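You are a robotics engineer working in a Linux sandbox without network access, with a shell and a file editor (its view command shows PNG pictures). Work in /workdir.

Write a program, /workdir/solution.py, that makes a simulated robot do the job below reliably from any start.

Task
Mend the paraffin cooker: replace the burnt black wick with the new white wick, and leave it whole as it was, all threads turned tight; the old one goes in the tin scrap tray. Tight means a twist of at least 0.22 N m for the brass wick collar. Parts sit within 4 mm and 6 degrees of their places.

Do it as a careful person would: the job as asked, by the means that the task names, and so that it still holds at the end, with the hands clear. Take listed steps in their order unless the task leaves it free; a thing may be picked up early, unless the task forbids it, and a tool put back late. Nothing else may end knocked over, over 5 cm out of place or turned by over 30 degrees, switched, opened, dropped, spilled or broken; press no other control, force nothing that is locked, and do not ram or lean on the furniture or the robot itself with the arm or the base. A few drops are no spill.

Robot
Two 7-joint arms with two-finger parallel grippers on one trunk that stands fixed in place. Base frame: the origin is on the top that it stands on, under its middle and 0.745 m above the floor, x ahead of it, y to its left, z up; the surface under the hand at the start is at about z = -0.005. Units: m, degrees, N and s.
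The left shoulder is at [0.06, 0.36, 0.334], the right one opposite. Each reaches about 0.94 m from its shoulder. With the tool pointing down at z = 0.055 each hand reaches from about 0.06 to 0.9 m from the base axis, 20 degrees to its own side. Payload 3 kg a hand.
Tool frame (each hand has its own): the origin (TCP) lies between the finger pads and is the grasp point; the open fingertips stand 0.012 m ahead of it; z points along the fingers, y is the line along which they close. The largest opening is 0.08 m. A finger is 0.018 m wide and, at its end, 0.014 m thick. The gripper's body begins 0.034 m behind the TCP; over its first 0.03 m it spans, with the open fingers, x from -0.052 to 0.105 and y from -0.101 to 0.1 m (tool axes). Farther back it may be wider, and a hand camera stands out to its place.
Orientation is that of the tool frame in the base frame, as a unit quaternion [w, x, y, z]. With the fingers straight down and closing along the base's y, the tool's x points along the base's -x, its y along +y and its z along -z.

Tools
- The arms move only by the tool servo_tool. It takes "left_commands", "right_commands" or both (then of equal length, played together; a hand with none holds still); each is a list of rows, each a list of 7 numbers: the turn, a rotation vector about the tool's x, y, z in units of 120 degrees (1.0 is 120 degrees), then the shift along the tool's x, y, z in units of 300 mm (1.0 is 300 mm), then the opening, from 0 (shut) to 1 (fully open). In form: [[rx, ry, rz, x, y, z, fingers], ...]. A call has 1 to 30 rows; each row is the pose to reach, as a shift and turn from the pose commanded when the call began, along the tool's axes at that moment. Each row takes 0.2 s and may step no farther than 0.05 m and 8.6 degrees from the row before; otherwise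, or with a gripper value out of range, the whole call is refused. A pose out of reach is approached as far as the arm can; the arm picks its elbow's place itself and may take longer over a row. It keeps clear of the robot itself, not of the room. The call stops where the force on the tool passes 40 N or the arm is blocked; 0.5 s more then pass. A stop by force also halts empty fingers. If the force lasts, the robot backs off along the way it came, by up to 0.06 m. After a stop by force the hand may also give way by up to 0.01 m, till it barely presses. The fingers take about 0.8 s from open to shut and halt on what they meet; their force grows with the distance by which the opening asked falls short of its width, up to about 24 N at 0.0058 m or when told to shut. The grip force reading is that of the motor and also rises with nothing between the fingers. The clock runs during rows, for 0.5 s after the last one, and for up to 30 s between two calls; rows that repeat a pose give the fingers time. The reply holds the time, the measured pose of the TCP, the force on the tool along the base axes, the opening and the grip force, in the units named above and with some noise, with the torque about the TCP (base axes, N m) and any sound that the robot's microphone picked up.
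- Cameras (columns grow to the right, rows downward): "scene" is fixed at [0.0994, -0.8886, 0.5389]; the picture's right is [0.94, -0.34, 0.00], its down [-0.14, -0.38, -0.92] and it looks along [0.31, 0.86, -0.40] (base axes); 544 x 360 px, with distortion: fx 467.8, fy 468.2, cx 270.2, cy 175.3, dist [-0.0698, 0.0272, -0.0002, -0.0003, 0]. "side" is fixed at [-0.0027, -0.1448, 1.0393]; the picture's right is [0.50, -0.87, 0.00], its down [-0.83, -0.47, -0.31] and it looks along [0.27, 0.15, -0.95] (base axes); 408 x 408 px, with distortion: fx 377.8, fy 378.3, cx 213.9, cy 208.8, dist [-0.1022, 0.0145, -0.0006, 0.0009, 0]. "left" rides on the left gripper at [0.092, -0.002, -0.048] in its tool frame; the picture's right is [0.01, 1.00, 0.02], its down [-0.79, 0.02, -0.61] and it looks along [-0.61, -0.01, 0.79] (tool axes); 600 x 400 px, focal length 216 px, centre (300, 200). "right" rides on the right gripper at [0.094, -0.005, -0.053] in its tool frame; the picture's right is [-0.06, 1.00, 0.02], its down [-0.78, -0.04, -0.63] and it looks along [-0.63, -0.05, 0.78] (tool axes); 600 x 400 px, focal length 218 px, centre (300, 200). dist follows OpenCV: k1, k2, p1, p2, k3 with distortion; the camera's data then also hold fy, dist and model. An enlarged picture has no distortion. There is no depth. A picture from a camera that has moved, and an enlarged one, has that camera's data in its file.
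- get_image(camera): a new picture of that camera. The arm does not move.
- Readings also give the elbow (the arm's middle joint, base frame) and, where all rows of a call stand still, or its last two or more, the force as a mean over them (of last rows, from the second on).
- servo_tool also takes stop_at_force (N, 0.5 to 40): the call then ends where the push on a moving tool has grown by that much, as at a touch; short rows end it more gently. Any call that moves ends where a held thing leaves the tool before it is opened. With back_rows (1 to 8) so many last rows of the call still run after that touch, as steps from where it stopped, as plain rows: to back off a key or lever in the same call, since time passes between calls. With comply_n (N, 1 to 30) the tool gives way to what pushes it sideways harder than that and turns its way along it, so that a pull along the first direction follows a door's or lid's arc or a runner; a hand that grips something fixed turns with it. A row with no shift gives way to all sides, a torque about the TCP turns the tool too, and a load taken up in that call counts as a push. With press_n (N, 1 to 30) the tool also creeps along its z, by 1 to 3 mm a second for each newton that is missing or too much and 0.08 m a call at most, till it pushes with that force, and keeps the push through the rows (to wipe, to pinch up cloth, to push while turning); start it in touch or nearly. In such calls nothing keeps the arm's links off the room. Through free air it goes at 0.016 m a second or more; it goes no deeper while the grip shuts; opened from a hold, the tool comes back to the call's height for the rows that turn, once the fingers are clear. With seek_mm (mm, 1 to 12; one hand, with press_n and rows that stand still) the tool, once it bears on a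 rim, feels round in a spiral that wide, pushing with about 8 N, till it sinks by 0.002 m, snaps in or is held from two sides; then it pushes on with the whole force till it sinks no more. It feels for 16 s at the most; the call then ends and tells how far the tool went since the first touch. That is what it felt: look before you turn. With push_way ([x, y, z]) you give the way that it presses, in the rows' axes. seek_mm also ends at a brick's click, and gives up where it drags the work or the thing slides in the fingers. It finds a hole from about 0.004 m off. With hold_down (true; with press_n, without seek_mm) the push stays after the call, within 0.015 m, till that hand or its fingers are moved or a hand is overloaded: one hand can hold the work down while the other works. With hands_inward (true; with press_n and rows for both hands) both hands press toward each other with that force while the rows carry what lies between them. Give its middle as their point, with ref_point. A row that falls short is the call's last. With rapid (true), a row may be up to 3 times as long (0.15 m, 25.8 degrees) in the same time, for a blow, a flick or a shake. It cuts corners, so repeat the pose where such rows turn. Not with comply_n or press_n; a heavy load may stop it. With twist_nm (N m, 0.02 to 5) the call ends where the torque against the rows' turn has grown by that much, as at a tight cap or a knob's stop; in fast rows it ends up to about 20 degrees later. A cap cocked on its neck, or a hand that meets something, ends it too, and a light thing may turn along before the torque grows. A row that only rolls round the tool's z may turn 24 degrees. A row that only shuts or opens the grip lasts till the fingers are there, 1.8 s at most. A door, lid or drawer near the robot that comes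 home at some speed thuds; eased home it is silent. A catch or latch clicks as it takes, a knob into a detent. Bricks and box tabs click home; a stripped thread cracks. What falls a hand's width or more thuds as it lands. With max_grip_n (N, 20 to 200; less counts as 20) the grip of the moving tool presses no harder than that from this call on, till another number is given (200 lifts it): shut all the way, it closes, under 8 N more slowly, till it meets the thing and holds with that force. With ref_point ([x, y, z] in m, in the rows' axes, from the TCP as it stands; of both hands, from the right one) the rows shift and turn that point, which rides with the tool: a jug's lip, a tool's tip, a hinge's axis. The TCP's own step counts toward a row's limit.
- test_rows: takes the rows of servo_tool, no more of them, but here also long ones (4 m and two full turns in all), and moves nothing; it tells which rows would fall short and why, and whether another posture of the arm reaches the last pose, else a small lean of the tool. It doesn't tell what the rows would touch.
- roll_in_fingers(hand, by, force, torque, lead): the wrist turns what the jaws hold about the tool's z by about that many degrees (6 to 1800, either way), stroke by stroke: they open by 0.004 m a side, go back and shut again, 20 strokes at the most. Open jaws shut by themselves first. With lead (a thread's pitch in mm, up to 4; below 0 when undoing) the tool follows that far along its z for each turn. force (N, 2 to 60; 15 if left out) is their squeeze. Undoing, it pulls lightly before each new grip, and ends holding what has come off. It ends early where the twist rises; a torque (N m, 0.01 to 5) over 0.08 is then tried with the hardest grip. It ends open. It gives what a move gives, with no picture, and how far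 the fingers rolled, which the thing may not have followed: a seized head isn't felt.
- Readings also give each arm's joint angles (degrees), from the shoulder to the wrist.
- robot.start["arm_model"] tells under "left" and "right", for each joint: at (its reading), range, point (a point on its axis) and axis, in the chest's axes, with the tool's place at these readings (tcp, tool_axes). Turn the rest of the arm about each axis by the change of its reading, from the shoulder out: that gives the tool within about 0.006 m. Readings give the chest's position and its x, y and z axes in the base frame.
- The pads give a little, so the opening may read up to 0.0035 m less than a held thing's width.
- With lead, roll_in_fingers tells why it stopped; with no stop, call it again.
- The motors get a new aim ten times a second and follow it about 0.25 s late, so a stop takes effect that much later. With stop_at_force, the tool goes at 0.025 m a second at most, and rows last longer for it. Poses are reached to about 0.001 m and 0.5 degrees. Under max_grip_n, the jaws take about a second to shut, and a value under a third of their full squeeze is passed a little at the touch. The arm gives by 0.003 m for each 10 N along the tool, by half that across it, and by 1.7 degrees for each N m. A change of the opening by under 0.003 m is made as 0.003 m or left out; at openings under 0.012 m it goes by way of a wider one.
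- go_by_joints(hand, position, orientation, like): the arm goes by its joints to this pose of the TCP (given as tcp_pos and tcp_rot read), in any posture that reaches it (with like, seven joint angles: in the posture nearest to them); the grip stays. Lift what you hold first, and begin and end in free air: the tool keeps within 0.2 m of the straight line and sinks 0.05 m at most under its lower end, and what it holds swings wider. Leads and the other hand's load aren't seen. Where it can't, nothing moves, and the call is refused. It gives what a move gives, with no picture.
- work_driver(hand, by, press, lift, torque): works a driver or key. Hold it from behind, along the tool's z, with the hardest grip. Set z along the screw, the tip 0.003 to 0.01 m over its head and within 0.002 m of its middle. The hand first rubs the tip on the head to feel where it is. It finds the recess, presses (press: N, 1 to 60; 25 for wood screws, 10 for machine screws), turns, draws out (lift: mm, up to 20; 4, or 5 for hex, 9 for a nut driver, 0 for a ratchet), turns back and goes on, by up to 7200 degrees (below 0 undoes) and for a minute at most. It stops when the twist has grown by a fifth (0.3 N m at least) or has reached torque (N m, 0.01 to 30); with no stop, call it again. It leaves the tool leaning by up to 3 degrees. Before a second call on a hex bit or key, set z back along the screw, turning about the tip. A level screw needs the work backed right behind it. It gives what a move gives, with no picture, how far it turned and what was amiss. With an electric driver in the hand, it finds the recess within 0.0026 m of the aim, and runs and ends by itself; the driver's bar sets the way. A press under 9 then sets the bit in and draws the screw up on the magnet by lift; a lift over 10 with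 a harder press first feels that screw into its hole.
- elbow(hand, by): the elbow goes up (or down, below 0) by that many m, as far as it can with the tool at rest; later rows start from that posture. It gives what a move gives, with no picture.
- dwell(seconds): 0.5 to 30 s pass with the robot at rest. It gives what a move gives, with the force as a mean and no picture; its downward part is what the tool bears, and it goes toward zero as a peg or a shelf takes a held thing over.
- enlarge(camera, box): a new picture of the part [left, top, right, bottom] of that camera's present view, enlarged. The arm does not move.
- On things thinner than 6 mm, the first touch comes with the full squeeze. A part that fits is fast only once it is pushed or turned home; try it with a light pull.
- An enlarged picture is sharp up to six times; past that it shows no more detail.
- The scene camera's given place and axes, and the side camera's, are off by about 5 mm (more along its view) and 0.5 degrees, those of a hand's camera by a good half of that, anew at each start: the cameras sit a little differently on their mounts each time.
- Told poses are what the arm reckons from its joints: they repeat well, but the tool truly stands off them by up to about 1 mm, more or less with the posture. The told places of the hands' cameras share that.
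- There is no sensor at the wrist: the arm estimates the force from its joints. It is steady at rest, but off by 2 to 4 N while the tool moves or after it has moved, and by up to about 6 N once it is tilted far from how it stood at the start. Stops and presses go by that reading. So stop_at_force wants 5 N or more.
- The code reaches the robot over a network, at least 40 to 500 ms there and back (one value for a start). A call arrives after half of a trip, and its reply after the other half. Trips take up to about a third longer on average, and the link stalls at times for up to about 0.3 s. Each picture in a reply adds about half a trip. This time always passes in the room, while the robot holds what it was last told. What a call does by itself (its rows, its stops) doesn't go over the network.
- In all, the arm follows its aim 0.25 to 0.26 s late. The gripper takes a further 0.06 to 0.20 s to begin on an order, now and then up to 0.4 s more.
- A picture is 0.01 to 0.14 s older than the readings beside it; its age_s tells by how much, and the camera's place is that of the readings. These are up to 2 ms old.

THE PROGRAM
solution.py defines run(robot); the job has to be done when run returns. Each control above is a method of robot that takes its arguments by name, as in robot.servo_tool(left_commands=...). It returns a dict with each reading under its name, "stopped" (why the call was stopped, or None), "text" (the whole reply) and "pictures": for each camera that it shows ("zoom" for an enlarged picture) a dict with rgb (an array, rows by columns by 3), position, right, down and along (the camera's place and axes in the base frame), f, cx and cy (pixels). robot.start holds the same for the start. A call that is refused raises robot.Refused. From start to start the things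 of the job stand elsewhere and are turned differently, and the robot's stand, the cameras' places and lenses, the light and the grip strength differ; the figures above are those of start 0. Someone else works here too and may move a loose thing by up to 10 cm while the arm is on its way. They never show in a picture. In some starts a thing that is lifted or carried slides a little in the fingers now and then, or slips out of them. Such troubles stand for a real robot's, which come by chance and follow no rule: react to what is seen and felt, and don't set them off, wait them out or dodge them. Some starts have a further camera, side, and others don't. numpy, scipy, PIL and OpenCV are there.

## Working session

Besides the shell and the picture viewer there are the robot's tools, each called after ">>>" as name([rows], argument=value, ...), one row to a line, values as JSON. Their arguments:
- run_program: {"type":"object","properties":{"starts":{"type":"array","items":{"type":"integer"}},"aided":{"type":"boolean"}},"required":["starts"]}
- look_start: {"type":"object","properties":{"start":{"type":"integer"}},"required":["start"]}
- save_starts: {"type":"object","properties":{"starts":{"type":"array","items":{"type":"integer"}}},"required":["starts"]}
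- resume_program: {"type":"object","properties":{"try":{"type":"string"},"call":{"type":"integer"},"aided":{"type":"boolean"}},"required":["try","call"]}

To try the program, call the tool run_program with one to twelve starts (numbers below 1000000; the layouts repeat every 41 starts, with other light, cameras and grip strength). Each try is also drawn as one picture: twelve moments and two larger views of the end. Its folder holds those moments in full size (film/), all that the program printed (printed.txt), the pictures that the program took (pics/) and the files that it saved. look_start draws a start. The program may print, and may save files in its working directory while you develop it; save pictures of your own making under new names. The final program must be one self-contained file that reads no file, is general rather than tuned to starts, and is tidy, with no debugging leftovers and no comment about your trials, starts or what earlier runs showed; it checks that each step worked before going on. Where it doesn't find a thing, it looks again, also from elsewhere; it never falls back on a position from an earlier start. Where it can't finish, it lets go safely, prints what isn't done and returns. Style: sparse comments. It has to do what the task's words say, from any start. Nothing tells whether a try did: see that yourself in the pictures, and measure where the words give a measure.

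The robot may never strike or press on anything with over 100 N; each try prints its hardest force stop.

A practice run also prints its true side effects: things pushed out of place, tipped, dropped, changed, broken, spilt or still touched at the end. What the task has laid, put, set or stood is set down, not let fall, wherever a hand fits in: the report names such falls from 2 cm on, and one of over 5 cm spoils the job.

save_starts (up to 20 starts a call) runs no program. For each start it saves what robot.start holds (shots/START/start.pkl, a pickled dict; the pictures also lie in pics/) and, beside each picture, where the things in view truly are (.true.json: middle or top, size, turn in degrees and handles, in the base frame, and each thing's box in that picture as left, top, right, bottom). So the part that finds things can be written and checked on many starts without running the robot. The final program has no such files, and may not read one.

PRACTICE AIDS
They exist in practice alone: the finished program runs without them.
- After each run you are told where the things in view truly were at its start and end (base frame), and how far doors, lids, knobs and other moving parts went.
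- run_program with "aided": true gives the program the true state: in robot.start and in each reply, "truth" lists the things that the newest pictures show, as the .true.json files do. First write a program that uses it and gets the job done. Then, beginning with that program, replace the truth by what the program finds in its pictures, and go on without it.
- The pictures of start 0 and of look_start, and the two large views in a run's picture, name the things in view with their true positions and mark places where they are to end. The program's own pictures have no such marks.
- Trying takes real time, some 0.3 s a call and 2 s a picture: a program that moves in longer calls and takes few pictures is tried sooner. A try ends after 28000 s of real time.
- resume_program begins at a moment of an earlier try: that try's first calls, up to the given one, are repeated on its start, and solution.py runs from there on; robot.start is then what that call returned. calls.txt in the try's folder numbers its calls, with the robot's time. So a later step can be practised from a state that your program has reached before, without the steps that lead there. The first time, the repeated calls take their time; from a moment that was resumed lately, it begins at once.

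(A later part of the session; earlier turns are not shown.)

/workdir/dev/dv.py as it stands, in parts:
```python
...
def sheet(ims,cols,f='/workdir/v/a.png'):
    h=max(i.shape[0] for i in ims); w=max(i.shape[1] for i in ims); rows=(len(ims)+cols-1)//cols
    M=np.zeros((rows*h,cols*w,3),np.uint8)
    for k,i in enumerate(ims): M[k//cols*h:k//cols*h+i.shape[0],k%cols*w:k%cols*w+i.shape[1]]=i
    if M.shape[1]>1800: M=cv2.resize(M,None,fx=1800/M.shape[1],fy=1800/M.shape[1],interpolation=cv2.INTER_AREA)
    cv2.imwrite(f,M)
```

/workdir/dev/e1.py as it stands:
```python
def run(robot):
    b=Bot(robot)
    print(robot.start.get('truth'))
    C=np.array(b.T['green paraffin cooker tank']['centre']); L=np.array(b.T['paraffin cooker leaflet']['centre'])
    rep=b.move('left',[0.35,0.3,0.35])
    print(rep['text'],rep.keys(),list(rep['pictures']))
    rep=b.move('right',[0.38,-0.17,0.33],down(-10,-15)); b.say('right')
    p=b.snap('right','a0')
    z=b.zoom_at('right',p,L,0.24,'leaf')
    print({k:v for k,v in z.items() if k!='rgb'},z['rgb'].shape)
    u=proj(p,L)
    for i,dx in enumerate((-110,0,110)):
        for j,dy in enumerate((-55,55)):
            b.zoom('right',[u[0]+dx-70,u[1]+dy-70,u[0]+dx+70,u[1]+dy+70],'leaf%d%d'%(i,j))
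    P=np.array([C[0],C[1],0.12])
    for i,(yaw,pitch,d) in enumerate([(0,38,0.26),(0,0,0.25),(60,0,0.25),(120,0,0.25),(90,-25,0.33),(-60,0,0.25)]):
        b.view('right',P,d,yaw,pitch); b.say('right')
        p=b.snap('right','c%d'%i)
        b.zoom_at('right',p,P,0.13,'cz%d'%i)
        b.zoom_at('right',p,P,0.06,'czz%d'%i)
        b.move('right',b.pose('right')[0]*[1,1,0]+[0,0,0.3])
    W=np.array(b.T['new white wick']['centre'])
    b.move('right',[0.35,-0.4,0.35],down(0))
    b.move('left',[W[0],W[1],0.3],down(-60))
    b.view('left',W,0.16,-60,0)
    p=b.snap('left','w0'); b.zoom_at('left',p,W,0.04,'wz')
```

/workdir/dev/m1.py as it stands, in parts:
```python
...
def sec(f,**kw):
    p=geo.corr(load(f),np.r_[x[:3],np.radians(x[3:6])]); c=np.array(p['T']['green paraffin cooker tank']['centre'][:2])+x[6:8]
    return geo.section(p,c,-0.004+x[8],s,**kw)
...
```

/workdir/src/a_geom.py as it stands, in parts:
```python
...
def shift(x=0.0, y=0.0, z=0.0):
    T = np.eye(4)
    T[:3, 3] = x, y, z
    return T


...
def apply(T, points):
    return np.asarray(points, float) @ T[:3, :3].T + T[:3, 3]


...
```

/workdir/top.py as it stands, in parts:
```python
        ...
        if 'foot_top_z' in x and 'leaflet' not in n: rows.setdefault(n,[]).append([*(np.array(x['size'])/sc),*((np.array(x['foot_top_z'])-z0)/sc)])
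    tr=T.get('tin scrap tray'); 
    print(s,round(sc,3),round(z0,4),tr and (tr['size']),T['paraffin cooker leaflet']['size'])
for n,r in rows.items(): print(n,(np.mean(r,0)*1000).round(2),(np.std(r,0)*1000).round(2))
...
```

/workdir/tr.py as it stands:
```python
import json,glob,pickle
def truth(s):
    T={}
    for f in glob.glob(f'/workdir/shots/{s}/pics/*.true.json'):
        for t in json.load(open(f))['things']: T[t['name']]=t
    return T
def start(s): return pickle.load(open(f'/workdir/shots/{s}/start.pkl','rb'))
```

View /workdir/v/a.png

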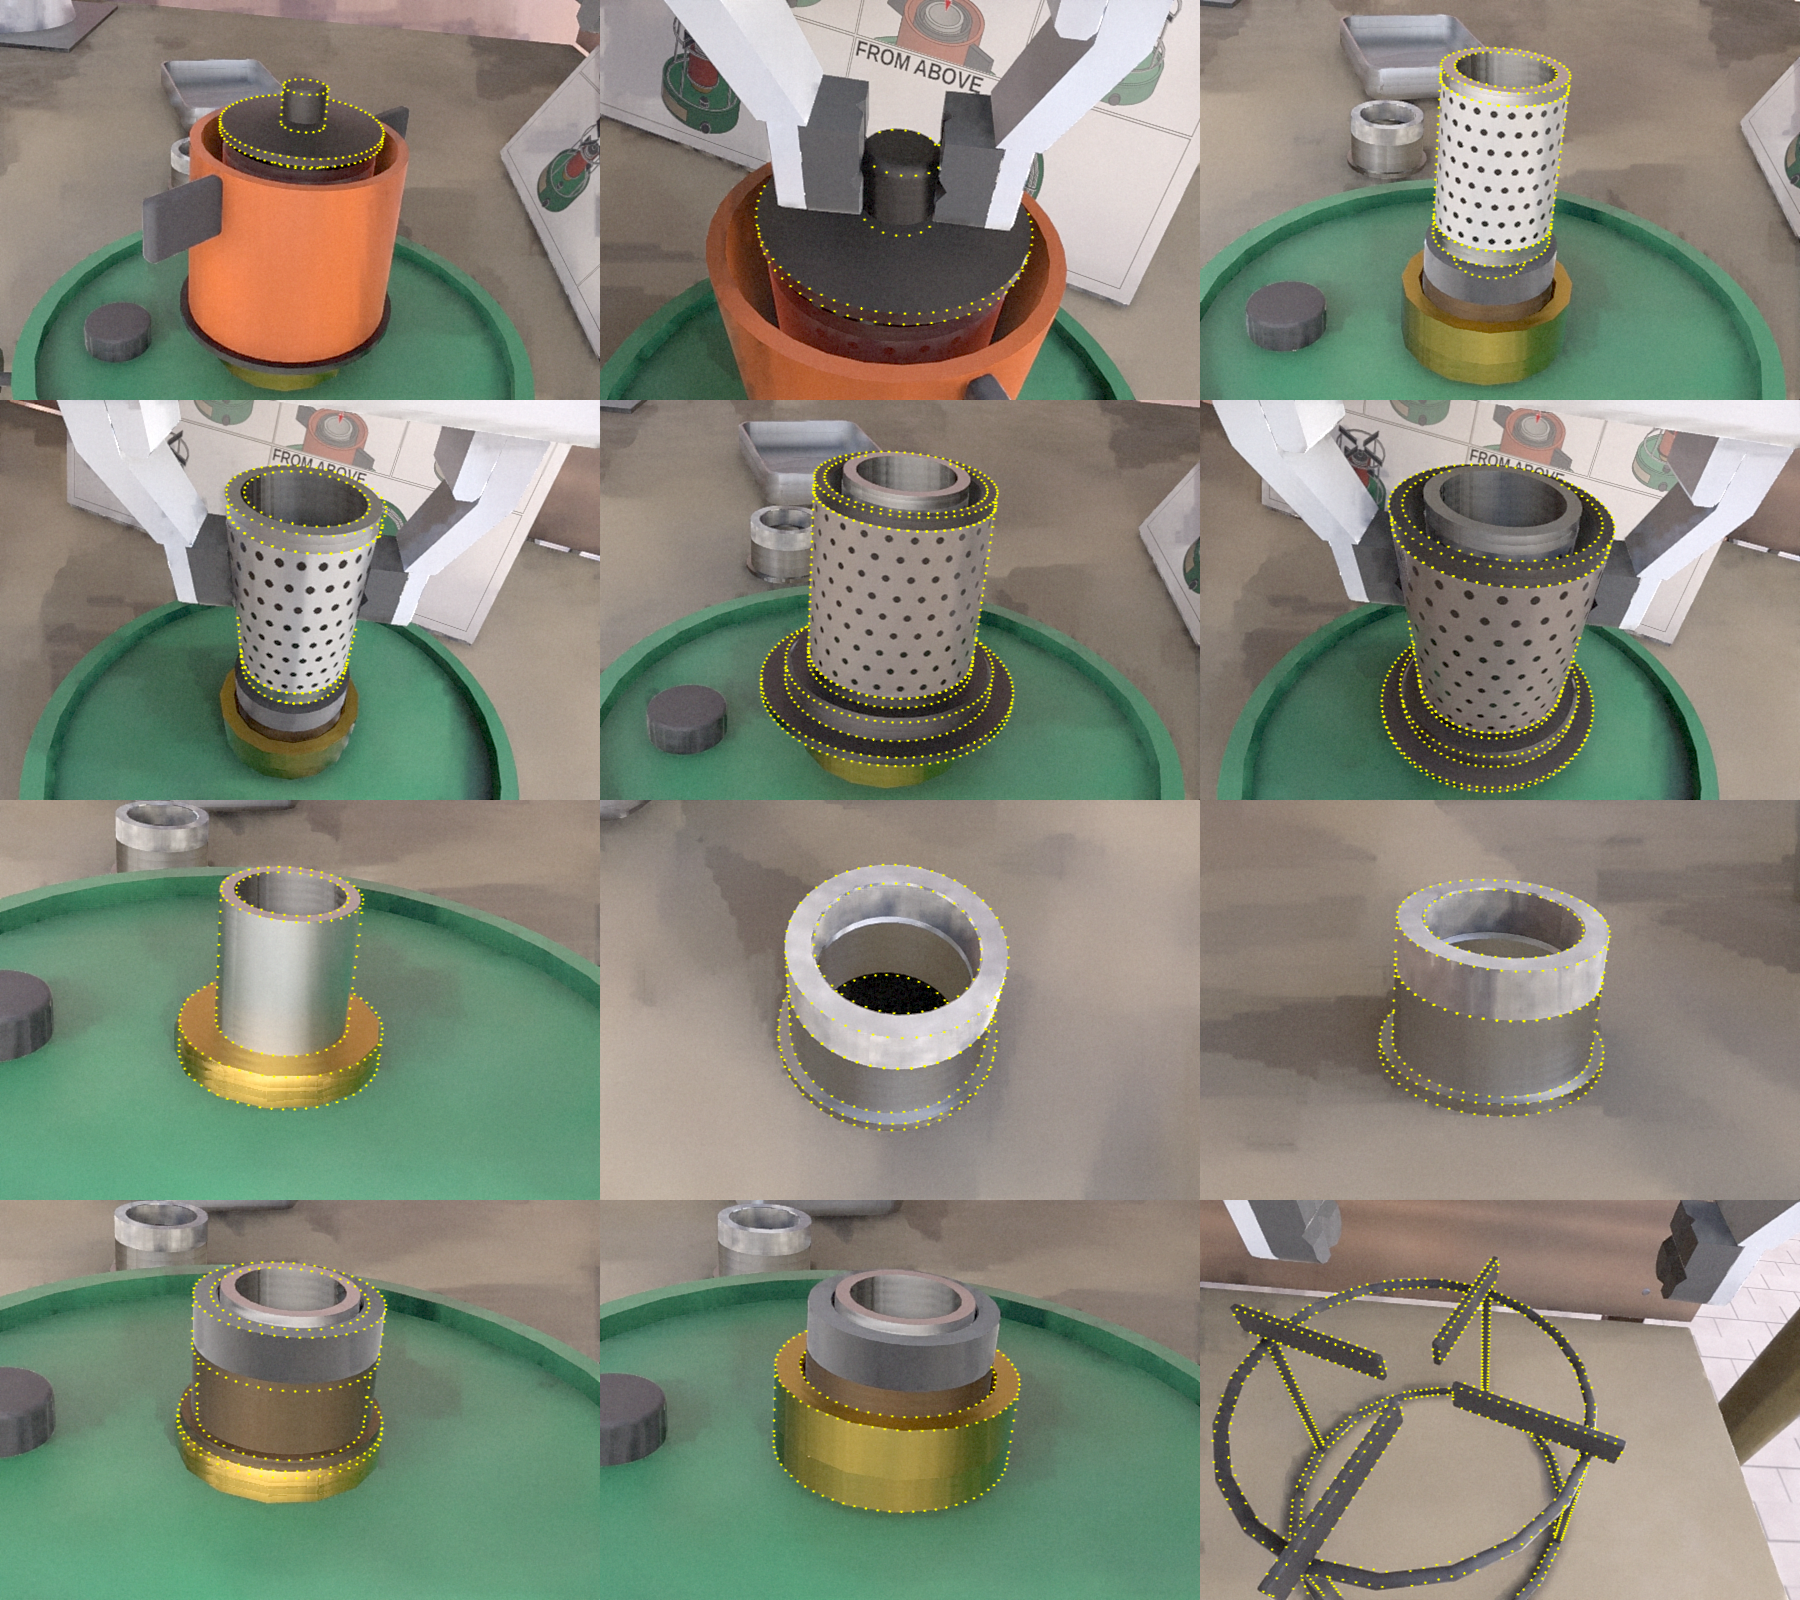

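```bash
cd /workdir && cat > dev/lay.py <<'EOF'
import sys; sys.path.insert(0,'/workdir')
from tr import *
from dv import *
ims=[]
K=280
def px(p): return (int((0.72-p[1])*K),int((0.8-p[0])*K))
for s in range(40):
    T=truth(s); im=np.full((int(0.95*K),int(1.28*K),3),255,'u1')
    for sy,c in((0.36,(255,150,150)),(-0.36,(150,150,255))):
        for r in(0.31,0.77): cv2.circle(im,px((0.06,sy)),int(r*K),c,1)
        cv2.circle(im,px((0.06,sy)),int(0.08*K),(150,150,150),-1)
    cv2.circle(im,px((0,0)),int(0.05*K),(150,150,150),-1)
    d=[]
    for n,col in(('green paraffin cooker tank',(0,160,0)),('new white wick',(0,0,0)),('tin scrap tray',(200,100,0)),('paraffin cooker leaflet',(0,160,220))):
        if n not in T: d.append(None); continue
        t=T[n]; c=t.get('centre') or t['top']
        d.append((round(float(np.hypot(c[0]-.06,c[1]-.36)),2),round(float(np.hypot(c[0]-.06,c[1]+.36)),2)))
        if 'tank' in n or 'wick' in n: cv2.circle(im,px(c),int(min(t['size'][:2])/2*K),col,-1)
        else:
            pts=apply(shift(*c)@rot('z',t['yaw']),[[a*t['size'][0]/2,b*t['size'][1]/2,0] for a,b in((1,1),(1,-1),(-1,-1),(-1,1))])
            cv2.fillPoly(im,[np.array([px(p) for p in pts])],col)
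    print(s,d[:3], T.get('tin scrap tray',{}).get('size'),T.get('tin scrap tray',{}).get('yaw'),T.get('paraffin cooker leaflet',{}).get('size'))
    cv2.putText(im,str(s),(4,16),0,0.6,(0,0,0),2); cv2.rectangle(im,(0,0),im.shape[1::-1],(0,0,0)); ims.append(im)
sheet(ims,5)
st=start(0); print(st['arm_model'])
EOF
cd dev && python3 lay.py
```

```text
0 [(0.54, 0.33), (0.4, 0.46), (0.25, 0.51)] [0.104, 0.084] -115.0 [0.429, 0.197, 0.271]
1 [(0.52, 0.31), (0.37, 0.52), (0.37, 0.65)] [0.12, 0.094, 0.024] -105.0 [0.397, 0.182, 0.251]
2 [(0.6, 0.3), (0.3, 0.44), (0.31, 0.53)] [0.102, 0.084] 148.0 [0.403, 0.185, 0.254]
3 [(0.6, 0.28), (0.38, 0.45), (0.23, 0.59)] [0.108, 0.089] -48.0 [0.426, 0.195, 0.269]
4 [(0.52, 0.31), (0.29, 0.61), None] None None [0.454, 0.208, 0.287]
5 [(0.63, 0.24), (0.38, 0.37), (0.22, 0.53)] [0.102, 0.085] -93.0 [0.429, 0.197, 0.271]
6 [(0.47, 0.32), (0.36, 0.59), (0.26, 0.71)] [0.109, 0.087] -107.0 [0.418, 0.192, 0.264]
7 [(0.56, 0.24), (0.33, 0.41), (0.3, 0.54)] [0.107, 0.085] 88.0 [0.395, 0.181, 0.25]
8 [(0.57, 0.24), (0.42, 0.4), (0.35, 0.51)] [0.12, 0.096, 0.025] -114.0 [0.452, 0.207, 0.285]
9 [(0.5, 0.31), (0.36, 0.57), (0.22, 0.7)] [0.107, 0.087] -83.0 [0.41, 0.188, 0.259]
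10 [(0.58, 0.3), (0.35, 0.41), (0.41, 0.54)] [0.118, 0.095, 0.023] -72.0 [0.424, 0.195, 0.268]
11 [(0.53, 0.24), (0.32, 0.4), (0.34, 0.45)] [0.105, 0.086] 85.0 [0.452, 0.207, 0.286]
12 [(0.51, 0.29), (0.22, 0.57), (0.36, 0.59)] [0.116, 0.098, 0.024] -91.0 [0.442, 0.203, 0.279]
13 [(0.54, 0.38), (0.39, 0.57), (0.25, 0.5)] [0.104, 0.088] -104.0 [0.434, 0.199, 0.274]
14 [(0.62, 0.31), (0.37, 0.36), (0.31, 0.53)] [0.113, 0.097, 0.025] 169.0 [0.436, 0.2, 0.276]
15 [(0.67, 0.37), (0.45, 0.45), (0.34, 0.58)] [0.12, 0.095, 0.025] -68.0 [0.402, 0.184, 0.254]
16 [(0.53, 0.27), (0.21, 0.52), (0.23, 0.61)] [0.108, 0.089] -115.0 [0.454, 0.208, 0.287]
17 [(0.59, 0.27), (0.38, 0.38), (0.27, 0.46)] [0.109, 0.088] -78.0 [0.415, 0.19, 0.262]
18 [(0.56, 0.38), (0.38, 0.54), (0.26, 0.5)] [0.104, 0.085] 158.0 [0.44, 0.202, 0.278]
19 [(0.52, 0.24), (0.31, 0.49), (0.16, 0.63)] [0.105, 0.084] -75.0 [0.43, 0.197, 0.272]
20 [(0.61, 0.31), (0.49, 0.49), None] None None [0.424, 0.194, 0.268]
21 [(0.24, 0.53), (0.21, 0.85), (0.23, 0.94)] [0.116, 0.099, 0.024] -119.0 [0.408, 0.187, 0.258]
22 [(0.54, 0.28), (0.29, 0.51), (0.39, 0.6)] [0.118, 0.094, 0.024] -135.0 [0.453, 0.208, 0.286]
23 [(0.5, 0.29), (0.33, 0.43), (0.33, 0.5)] [0.115, 0.093, 0.023] -70.0 [0.397, 0.182, 0.251]
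24 [(0.56, 0.24), (0.27, 0.5), (0.26, 0.63)] [0.102, 0.087] -99.0 [0.432, 0.198, 0.273]
25 [(0.51, 0.31), (0.28, 0.59), (0.22, 0.53)] [0.102, 0.088] -26.0 [0.417, 0.191, 0.263]
26 [(0.53, 0.25), (0.34, 0.42), (0.26, 0.55)] [0.107, 0.086] 11.0 [0.396, 0.182, 0.25]
27 [(0.51, 0.35), (0.38, 0.47), (0.31, 0.62)] [0.119, 0.099, 0.024] 72.0 [0.414, 0.19, 0.262]
28 [(0.59, 0.26), (0.4, 0.55), (0.25, 0.59)] [0.109, 0.088] -116.0 [0.439, 0.201, 0.277]
29 [(0.57, 0.36), (0.4, 0.36), (0.2, 0.56)] [0.109, 0.085] 36.0 [0.434, 0.199, 0.274]
30 [(0.53, 0.28), (0.35, 0.44), (0.28, 0.57)] [0.107, 0.088] -175.0 [0.408, 0.187, 0.258]
31 [(0.6, 0.33), (0.37, 0.43), (0.35, 0.63)] [0.11, 0.089] -27.0 [0.453, 0.208, 0.286]
32 [(0.53, 0.3), (0.23, 0.58), (0.41, 0.56)] [0.114, 0.095, 0.024] 149.0 [0.389, 0.179, 0.246]
33 [(0.57, 0.32), (0.34, 0.46), (0.29, 0.67)] [0.106, 0.089] -111.0 [0.431, 0.198, 0.273]
34 [(0.6, 0.3), (0.35, 0.4), (0.34, 0.64)] [0.114, 0.099, 0.024] -66.0 [0.451, 0.207, 0.285]
35 [(0.58, 0.24), (0.42, 0.37), (0.2, 0.53)] [0.105, 0.086] -123.0 [0.433, 0.199, 0.274]
36 [(0.48, 0.31), (0.25, 0.65), (0.15, 0.62)] [0.105, 0.089] -161.0 [0.388, 0.178, 0.245]
37 [(0.62, 0.29), (0.41, 0.45), (0.36, 0.61)] [0.11, 0.088] 161.0 [0.395, 0.181, 0.249]
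38 [(0.57, 0.25), (0.38, 0.5), (0.27, 0.66)] [0.108, 0.085] -72.0 [0.453, 0.208, 0.286]
39 [(0.58, 0.26), (0.28, 0.49), (0.25, 0.64)] [0.105, 0.086] -75.0 [0.434, 0.199, 0.274]
{'left': {'at': [32.37, -6.48, 3.07, 120.77, 0.38, 65.67, 35.25], 'range': [[-164.0, 164.0], [-99.0, 99.0], [-164.0, 164.0], [6.0, 174.0], [-164.0, 164.0], [-33.0, 179.0], [-209.0, 119.0]], 'point': [[0.06, 0.36, 0.0], [0.06, 0.36, 0.0], [0.0299, 0.3791, 0.314], [0.0967, 0.3315, 0.3233], [0.4098, 0.1095, 0.2405], [0.4098, 0.1095, 0.2405], [0.4817, 0.0586, 0.1335]], 'axis': [[0.0, 0.0, -1.0], [0.5354, 0.8446, 0.0], [0.0953, -0.0604, -0.9936], [0.5795, 0.815, 0.006], [-0.7442, 0.5261, 0.4116], [0.5773, 0.8166, 0.0], [-0.0003, 0.0003, 1.0]], 'slides': [False, False, False, False, False, False, False], 'tcp': [0.4818, 0.0586, 0.0335], 'tool_axes': [[-1.0, 0.0002, -0.0003], [0.0002, 1.0, -0.0003], [0.0003, -0.0003, -1.0]]}, 'right': {'at': [-6.27, -27.66, 0.56, 143.77, 0.28, 63.88, -5.86], 'range': [[-164.0, 164.0], [-99.0, 99.0], [-164.0, 164.0], [6.0, 174.0], [-164.0, 164.0], [-33.0, 179.0], [-209.0, 119.0]], 'point': [[0.06, -0.36, 0.0], [0.06, -0.36, 0.0], [-0.0858, -0.344, 0.2799], [-0.0131, -0.3512, 0.3182], [0.366, -0.39, 0.2233], [0.366, -0.39, 0.2233], [0.4536, -0.399, 0.1163]], 'axis': [[0.0, 0.0, 1.0], [0.1093, 0.994, 0.0], [-0.4615, 0.0507, 0.8857], [0.1007, 0.9949, -0.0045], [0.8932, -0.0924, -0.4401], [0.1028, 0.9947, -0.0001], [0.0001, -0.0002, -1.0]], 'slides': [False, False, False, False, False, False, False], 'tcp': [0.4536, -0.399, 0.0163], 'tool_axes': [[-1.0, 0.0007, -0.0001], [0.0007, 1.0, -0.0002], [0.0001, -0.0002, -1.0]]}}
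```

View /workdir/v/a.png

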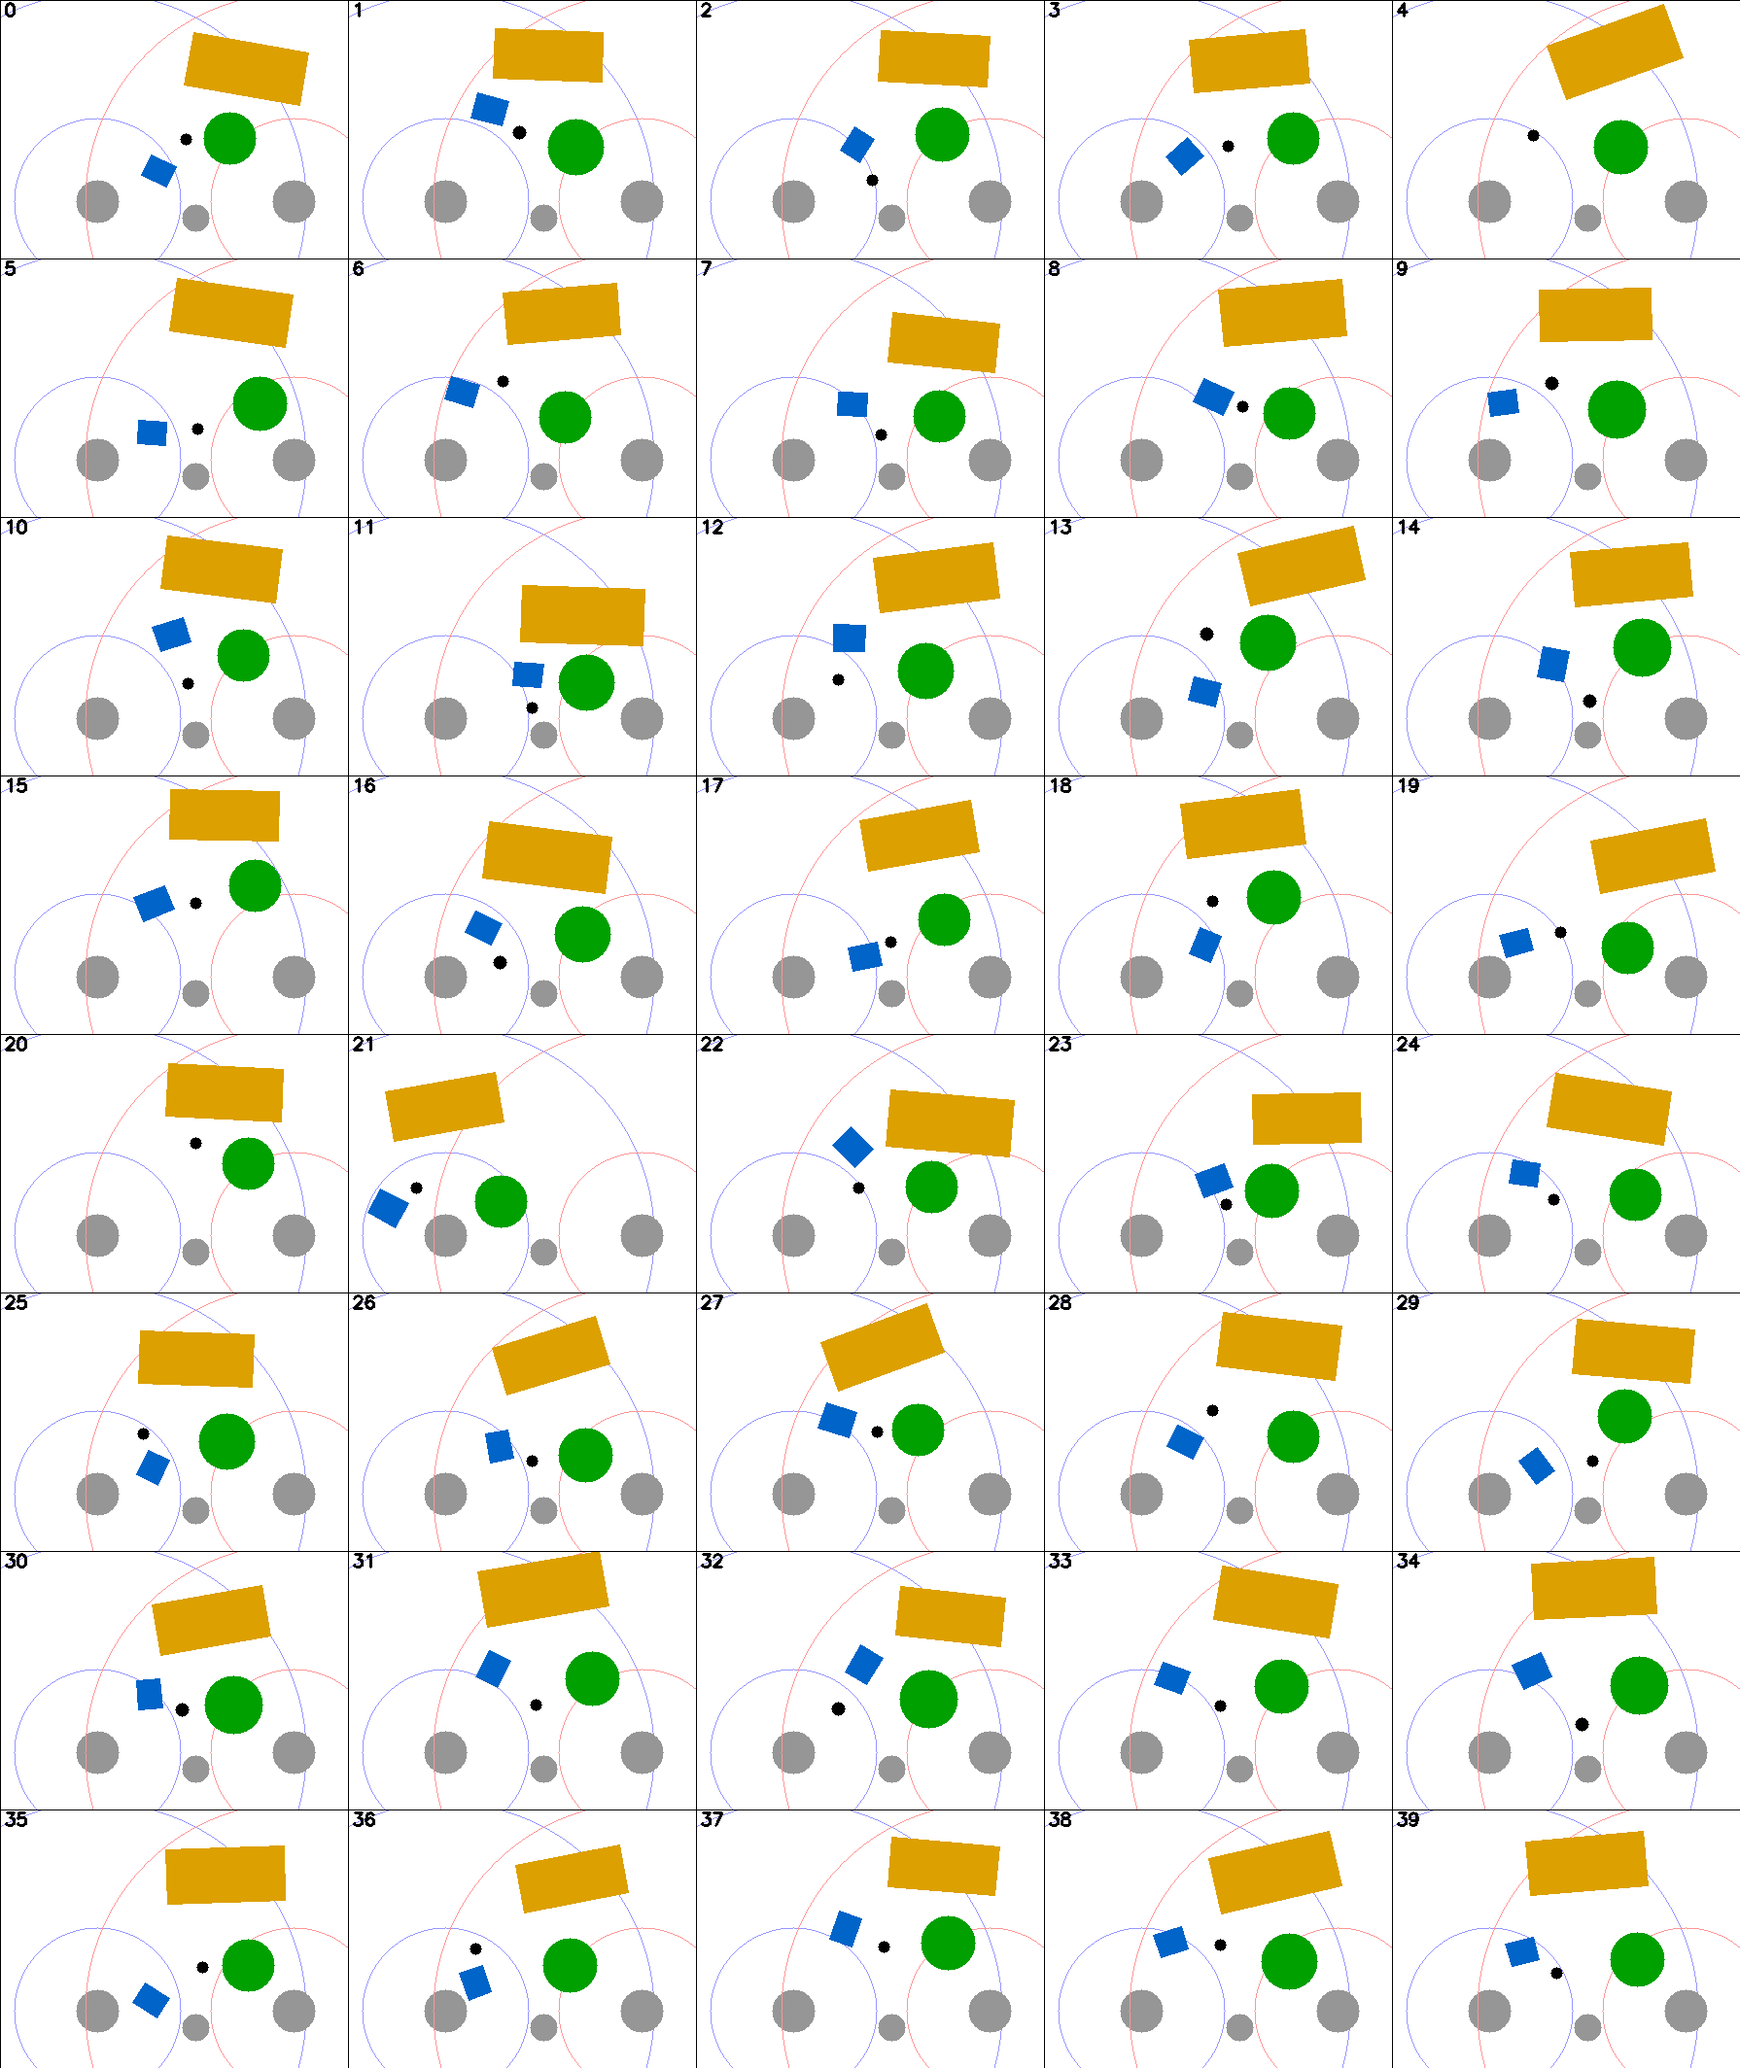

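View /workdir/v/sides.png

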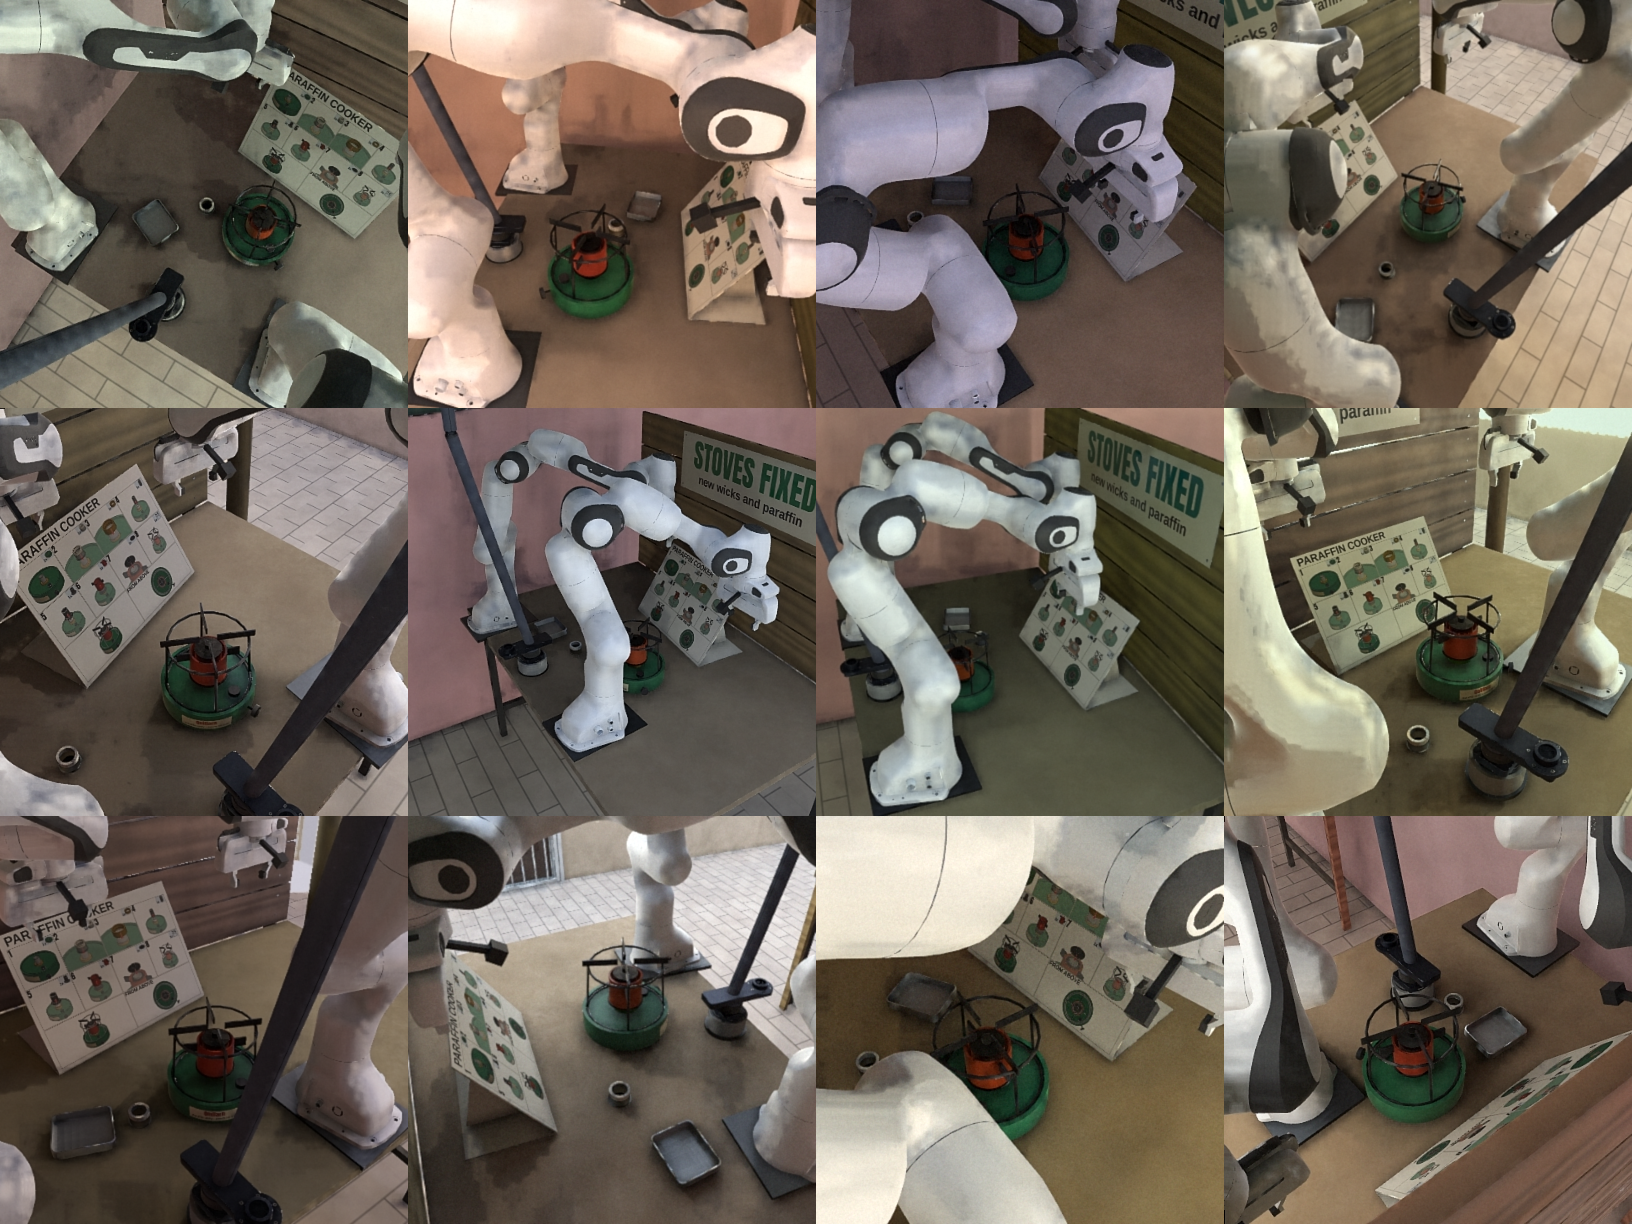

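```bash
cd /workdir && python3 - <<'EOF'
from tr import *
st=start(0)
print([k for k in st]); print(st['text'][:1500])
print({k:(v if k!='rgb' else v.shape) for k,v in st['pictures']['left'].items()})
EOF
grep -h -i "reach\|allow" runs/*/printed.txt | cut -c1-400 | sort | uniq | head -20; head -30 runs/005_start15/calls.txt | cut -c1-200
```

```text
['stopped', 'text', 'clock', 'left_tcp_pos', 'left_tcp_rot', 'left_ft_force', 'left_torque', 'left_width', 'left_finger_force', 'left_joint angles', 'left_elbow', 'right_tcp_pos', 'right_tcp_rot', 'right_ft_force', 'right_torque', 'right_width', 'right_finger_force', 'right_joint angles', 'right_elbow', 'chest position', 'chest axes', 'pictures', 'arm_model']
clock: 0.0
left_tcp_pos: [0.4818, 0.0584, 0.3675]
left_tcp_rot: [0.0, 0.0, 1.0, 0.0]
left_ft_force: [0.1, 0.0, 0.0]
left_torque: [0.0, 0.0, -0.01]
left_width: 0.08
left_finger_force: 0.1
left_joint angles: [32.4, -6.5, 3.1, 120.8, 0.4, 65.7, 35.2]
left_elbow: [0.0968, 0.331, 0.657]
right_tcp_pos: [0.4535, -0.3993, 0.3503]
right_tcp_rot: [0.0, 0.001, 1.0, 0.0]
right_ft_force: [0.0, 0.0, 0.0]
right_torque: [0.01, -0.01, 0.0]
right_width: 0.08
right_finger_force: 0.0
right_joint angles: [-6.3, -27.7, 0.6, 143.8, 0.3, 63.9, -5.9]
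right_elbow: [-0.0131, -0.3512, 0.652]
chest position: [-0.0001, -0.0001, 0.3341]
chest axes: [[1.0, -0.0005, 0.0], [0.0005, 1.0, 0.0], [0.0, 0.0, 1.0]]
{'position': array([0.3904, 0.0545, 0.4154]), 'right': array([-0.0138,  0.9997, -0.0198]), 'down': array([0.7924, 0.023 , 0.6096]), 'along': array([ 0.6098, -0.0073, -0.7925]), 'f': 216.1, 'cx': 300.0, 'cy': 200.0, 'age_s': 0.126, 'rgb': (400, 600, 3)}
     ["right joints allow a turn about the tool's z of: [100.0, -270.0]"]
     ["right joints allow a turn about the tool's z of: [110.0, -250.0]"]
     ["right joints allow a turn about the tool's z of: [110.0, -260.0]"]
     ["right joints allow a turn about the tool's z of: [120.0, -250.0]"]
     ["right joints allow a turn about the tool's z of: [130.0, -230.0]"]
     ["right joints allow a turn about the tool's z of: [130.0, -240.0]", 'stopped in row 2 (right hand): the torque grew by the amount asked; the commanded pose is now the measured one']
     ["right joints allow a turn about the tool's z of: [130.0, -240.0]"]
     ["right joints allow a turn about the tool's z of: [140.0, -220.0]"]
     ["right joints allow a turn about the tool's z of: [260.0, -110.0]"]
     ["right joints allow a turn about the tool's z of: [30.0, -340.0]"]
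     ["right joints allow a turn about the tool's z of: [340.0, -20.0]"]
     ["right joints allow a turn about the tool's z of: [40.0, -320.0]"]
     ["right joints allow a turn about the tool's z of: [40.0, -330.0]"]
     ["right joints allow a turn about the tool's z of: [50.0, -250.0]"]
     ["right joints allow a turn about the tool's z of: [50.0, -290.0]"]
     ["right joints allow a turn about the tool's z of: [50.0, -320.0]"]
     ["right joints allow a turn about the tool's z of: [60.0, -270.0]"]
     ["right joints allow a turn about the tool's z of: [60.0, -280.0]"]
     ["right joints allow a turn about the tool's z of: [60.0, -300.0]"]
     ["right joints allow a turn about the tool's z of: [60.0, -310.0]"]
1 3.1 s servo_tool
2 5.2 s servo_tool
3 6.8 s servo_tool
4 6.9 s get_image
5 7.0 s enlarge
6 8.6 s servo_tool
7 8.7 s enlarge
8 11.7 s servo_tool
9 11.8 s enlarge
10 14.6 s servo_tool
11 14.6 s enlarge
12 19.1 s servo_tool
13 20.6 s servo_tool
14 20.7 s enlarge
15 23.7 s servo_tool
16 24.9 s servo_tool
17 24.9 s enlarge
18 31.7 s servo_tool
19 31.8 s enlarge
20 31.9 s get_image
21 32.0 s enlarge
22 35.7 s servo_tool
23 37.4 s servo_tool
24 40.0 s servo_tool
25 41.2 s servo_tool
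26 42.3 s servo_tool
27 43.7 s servo_tool
28 44.5 s servo_tool
29 44.6 s enlarge
30 46.8 s servo_tool
```

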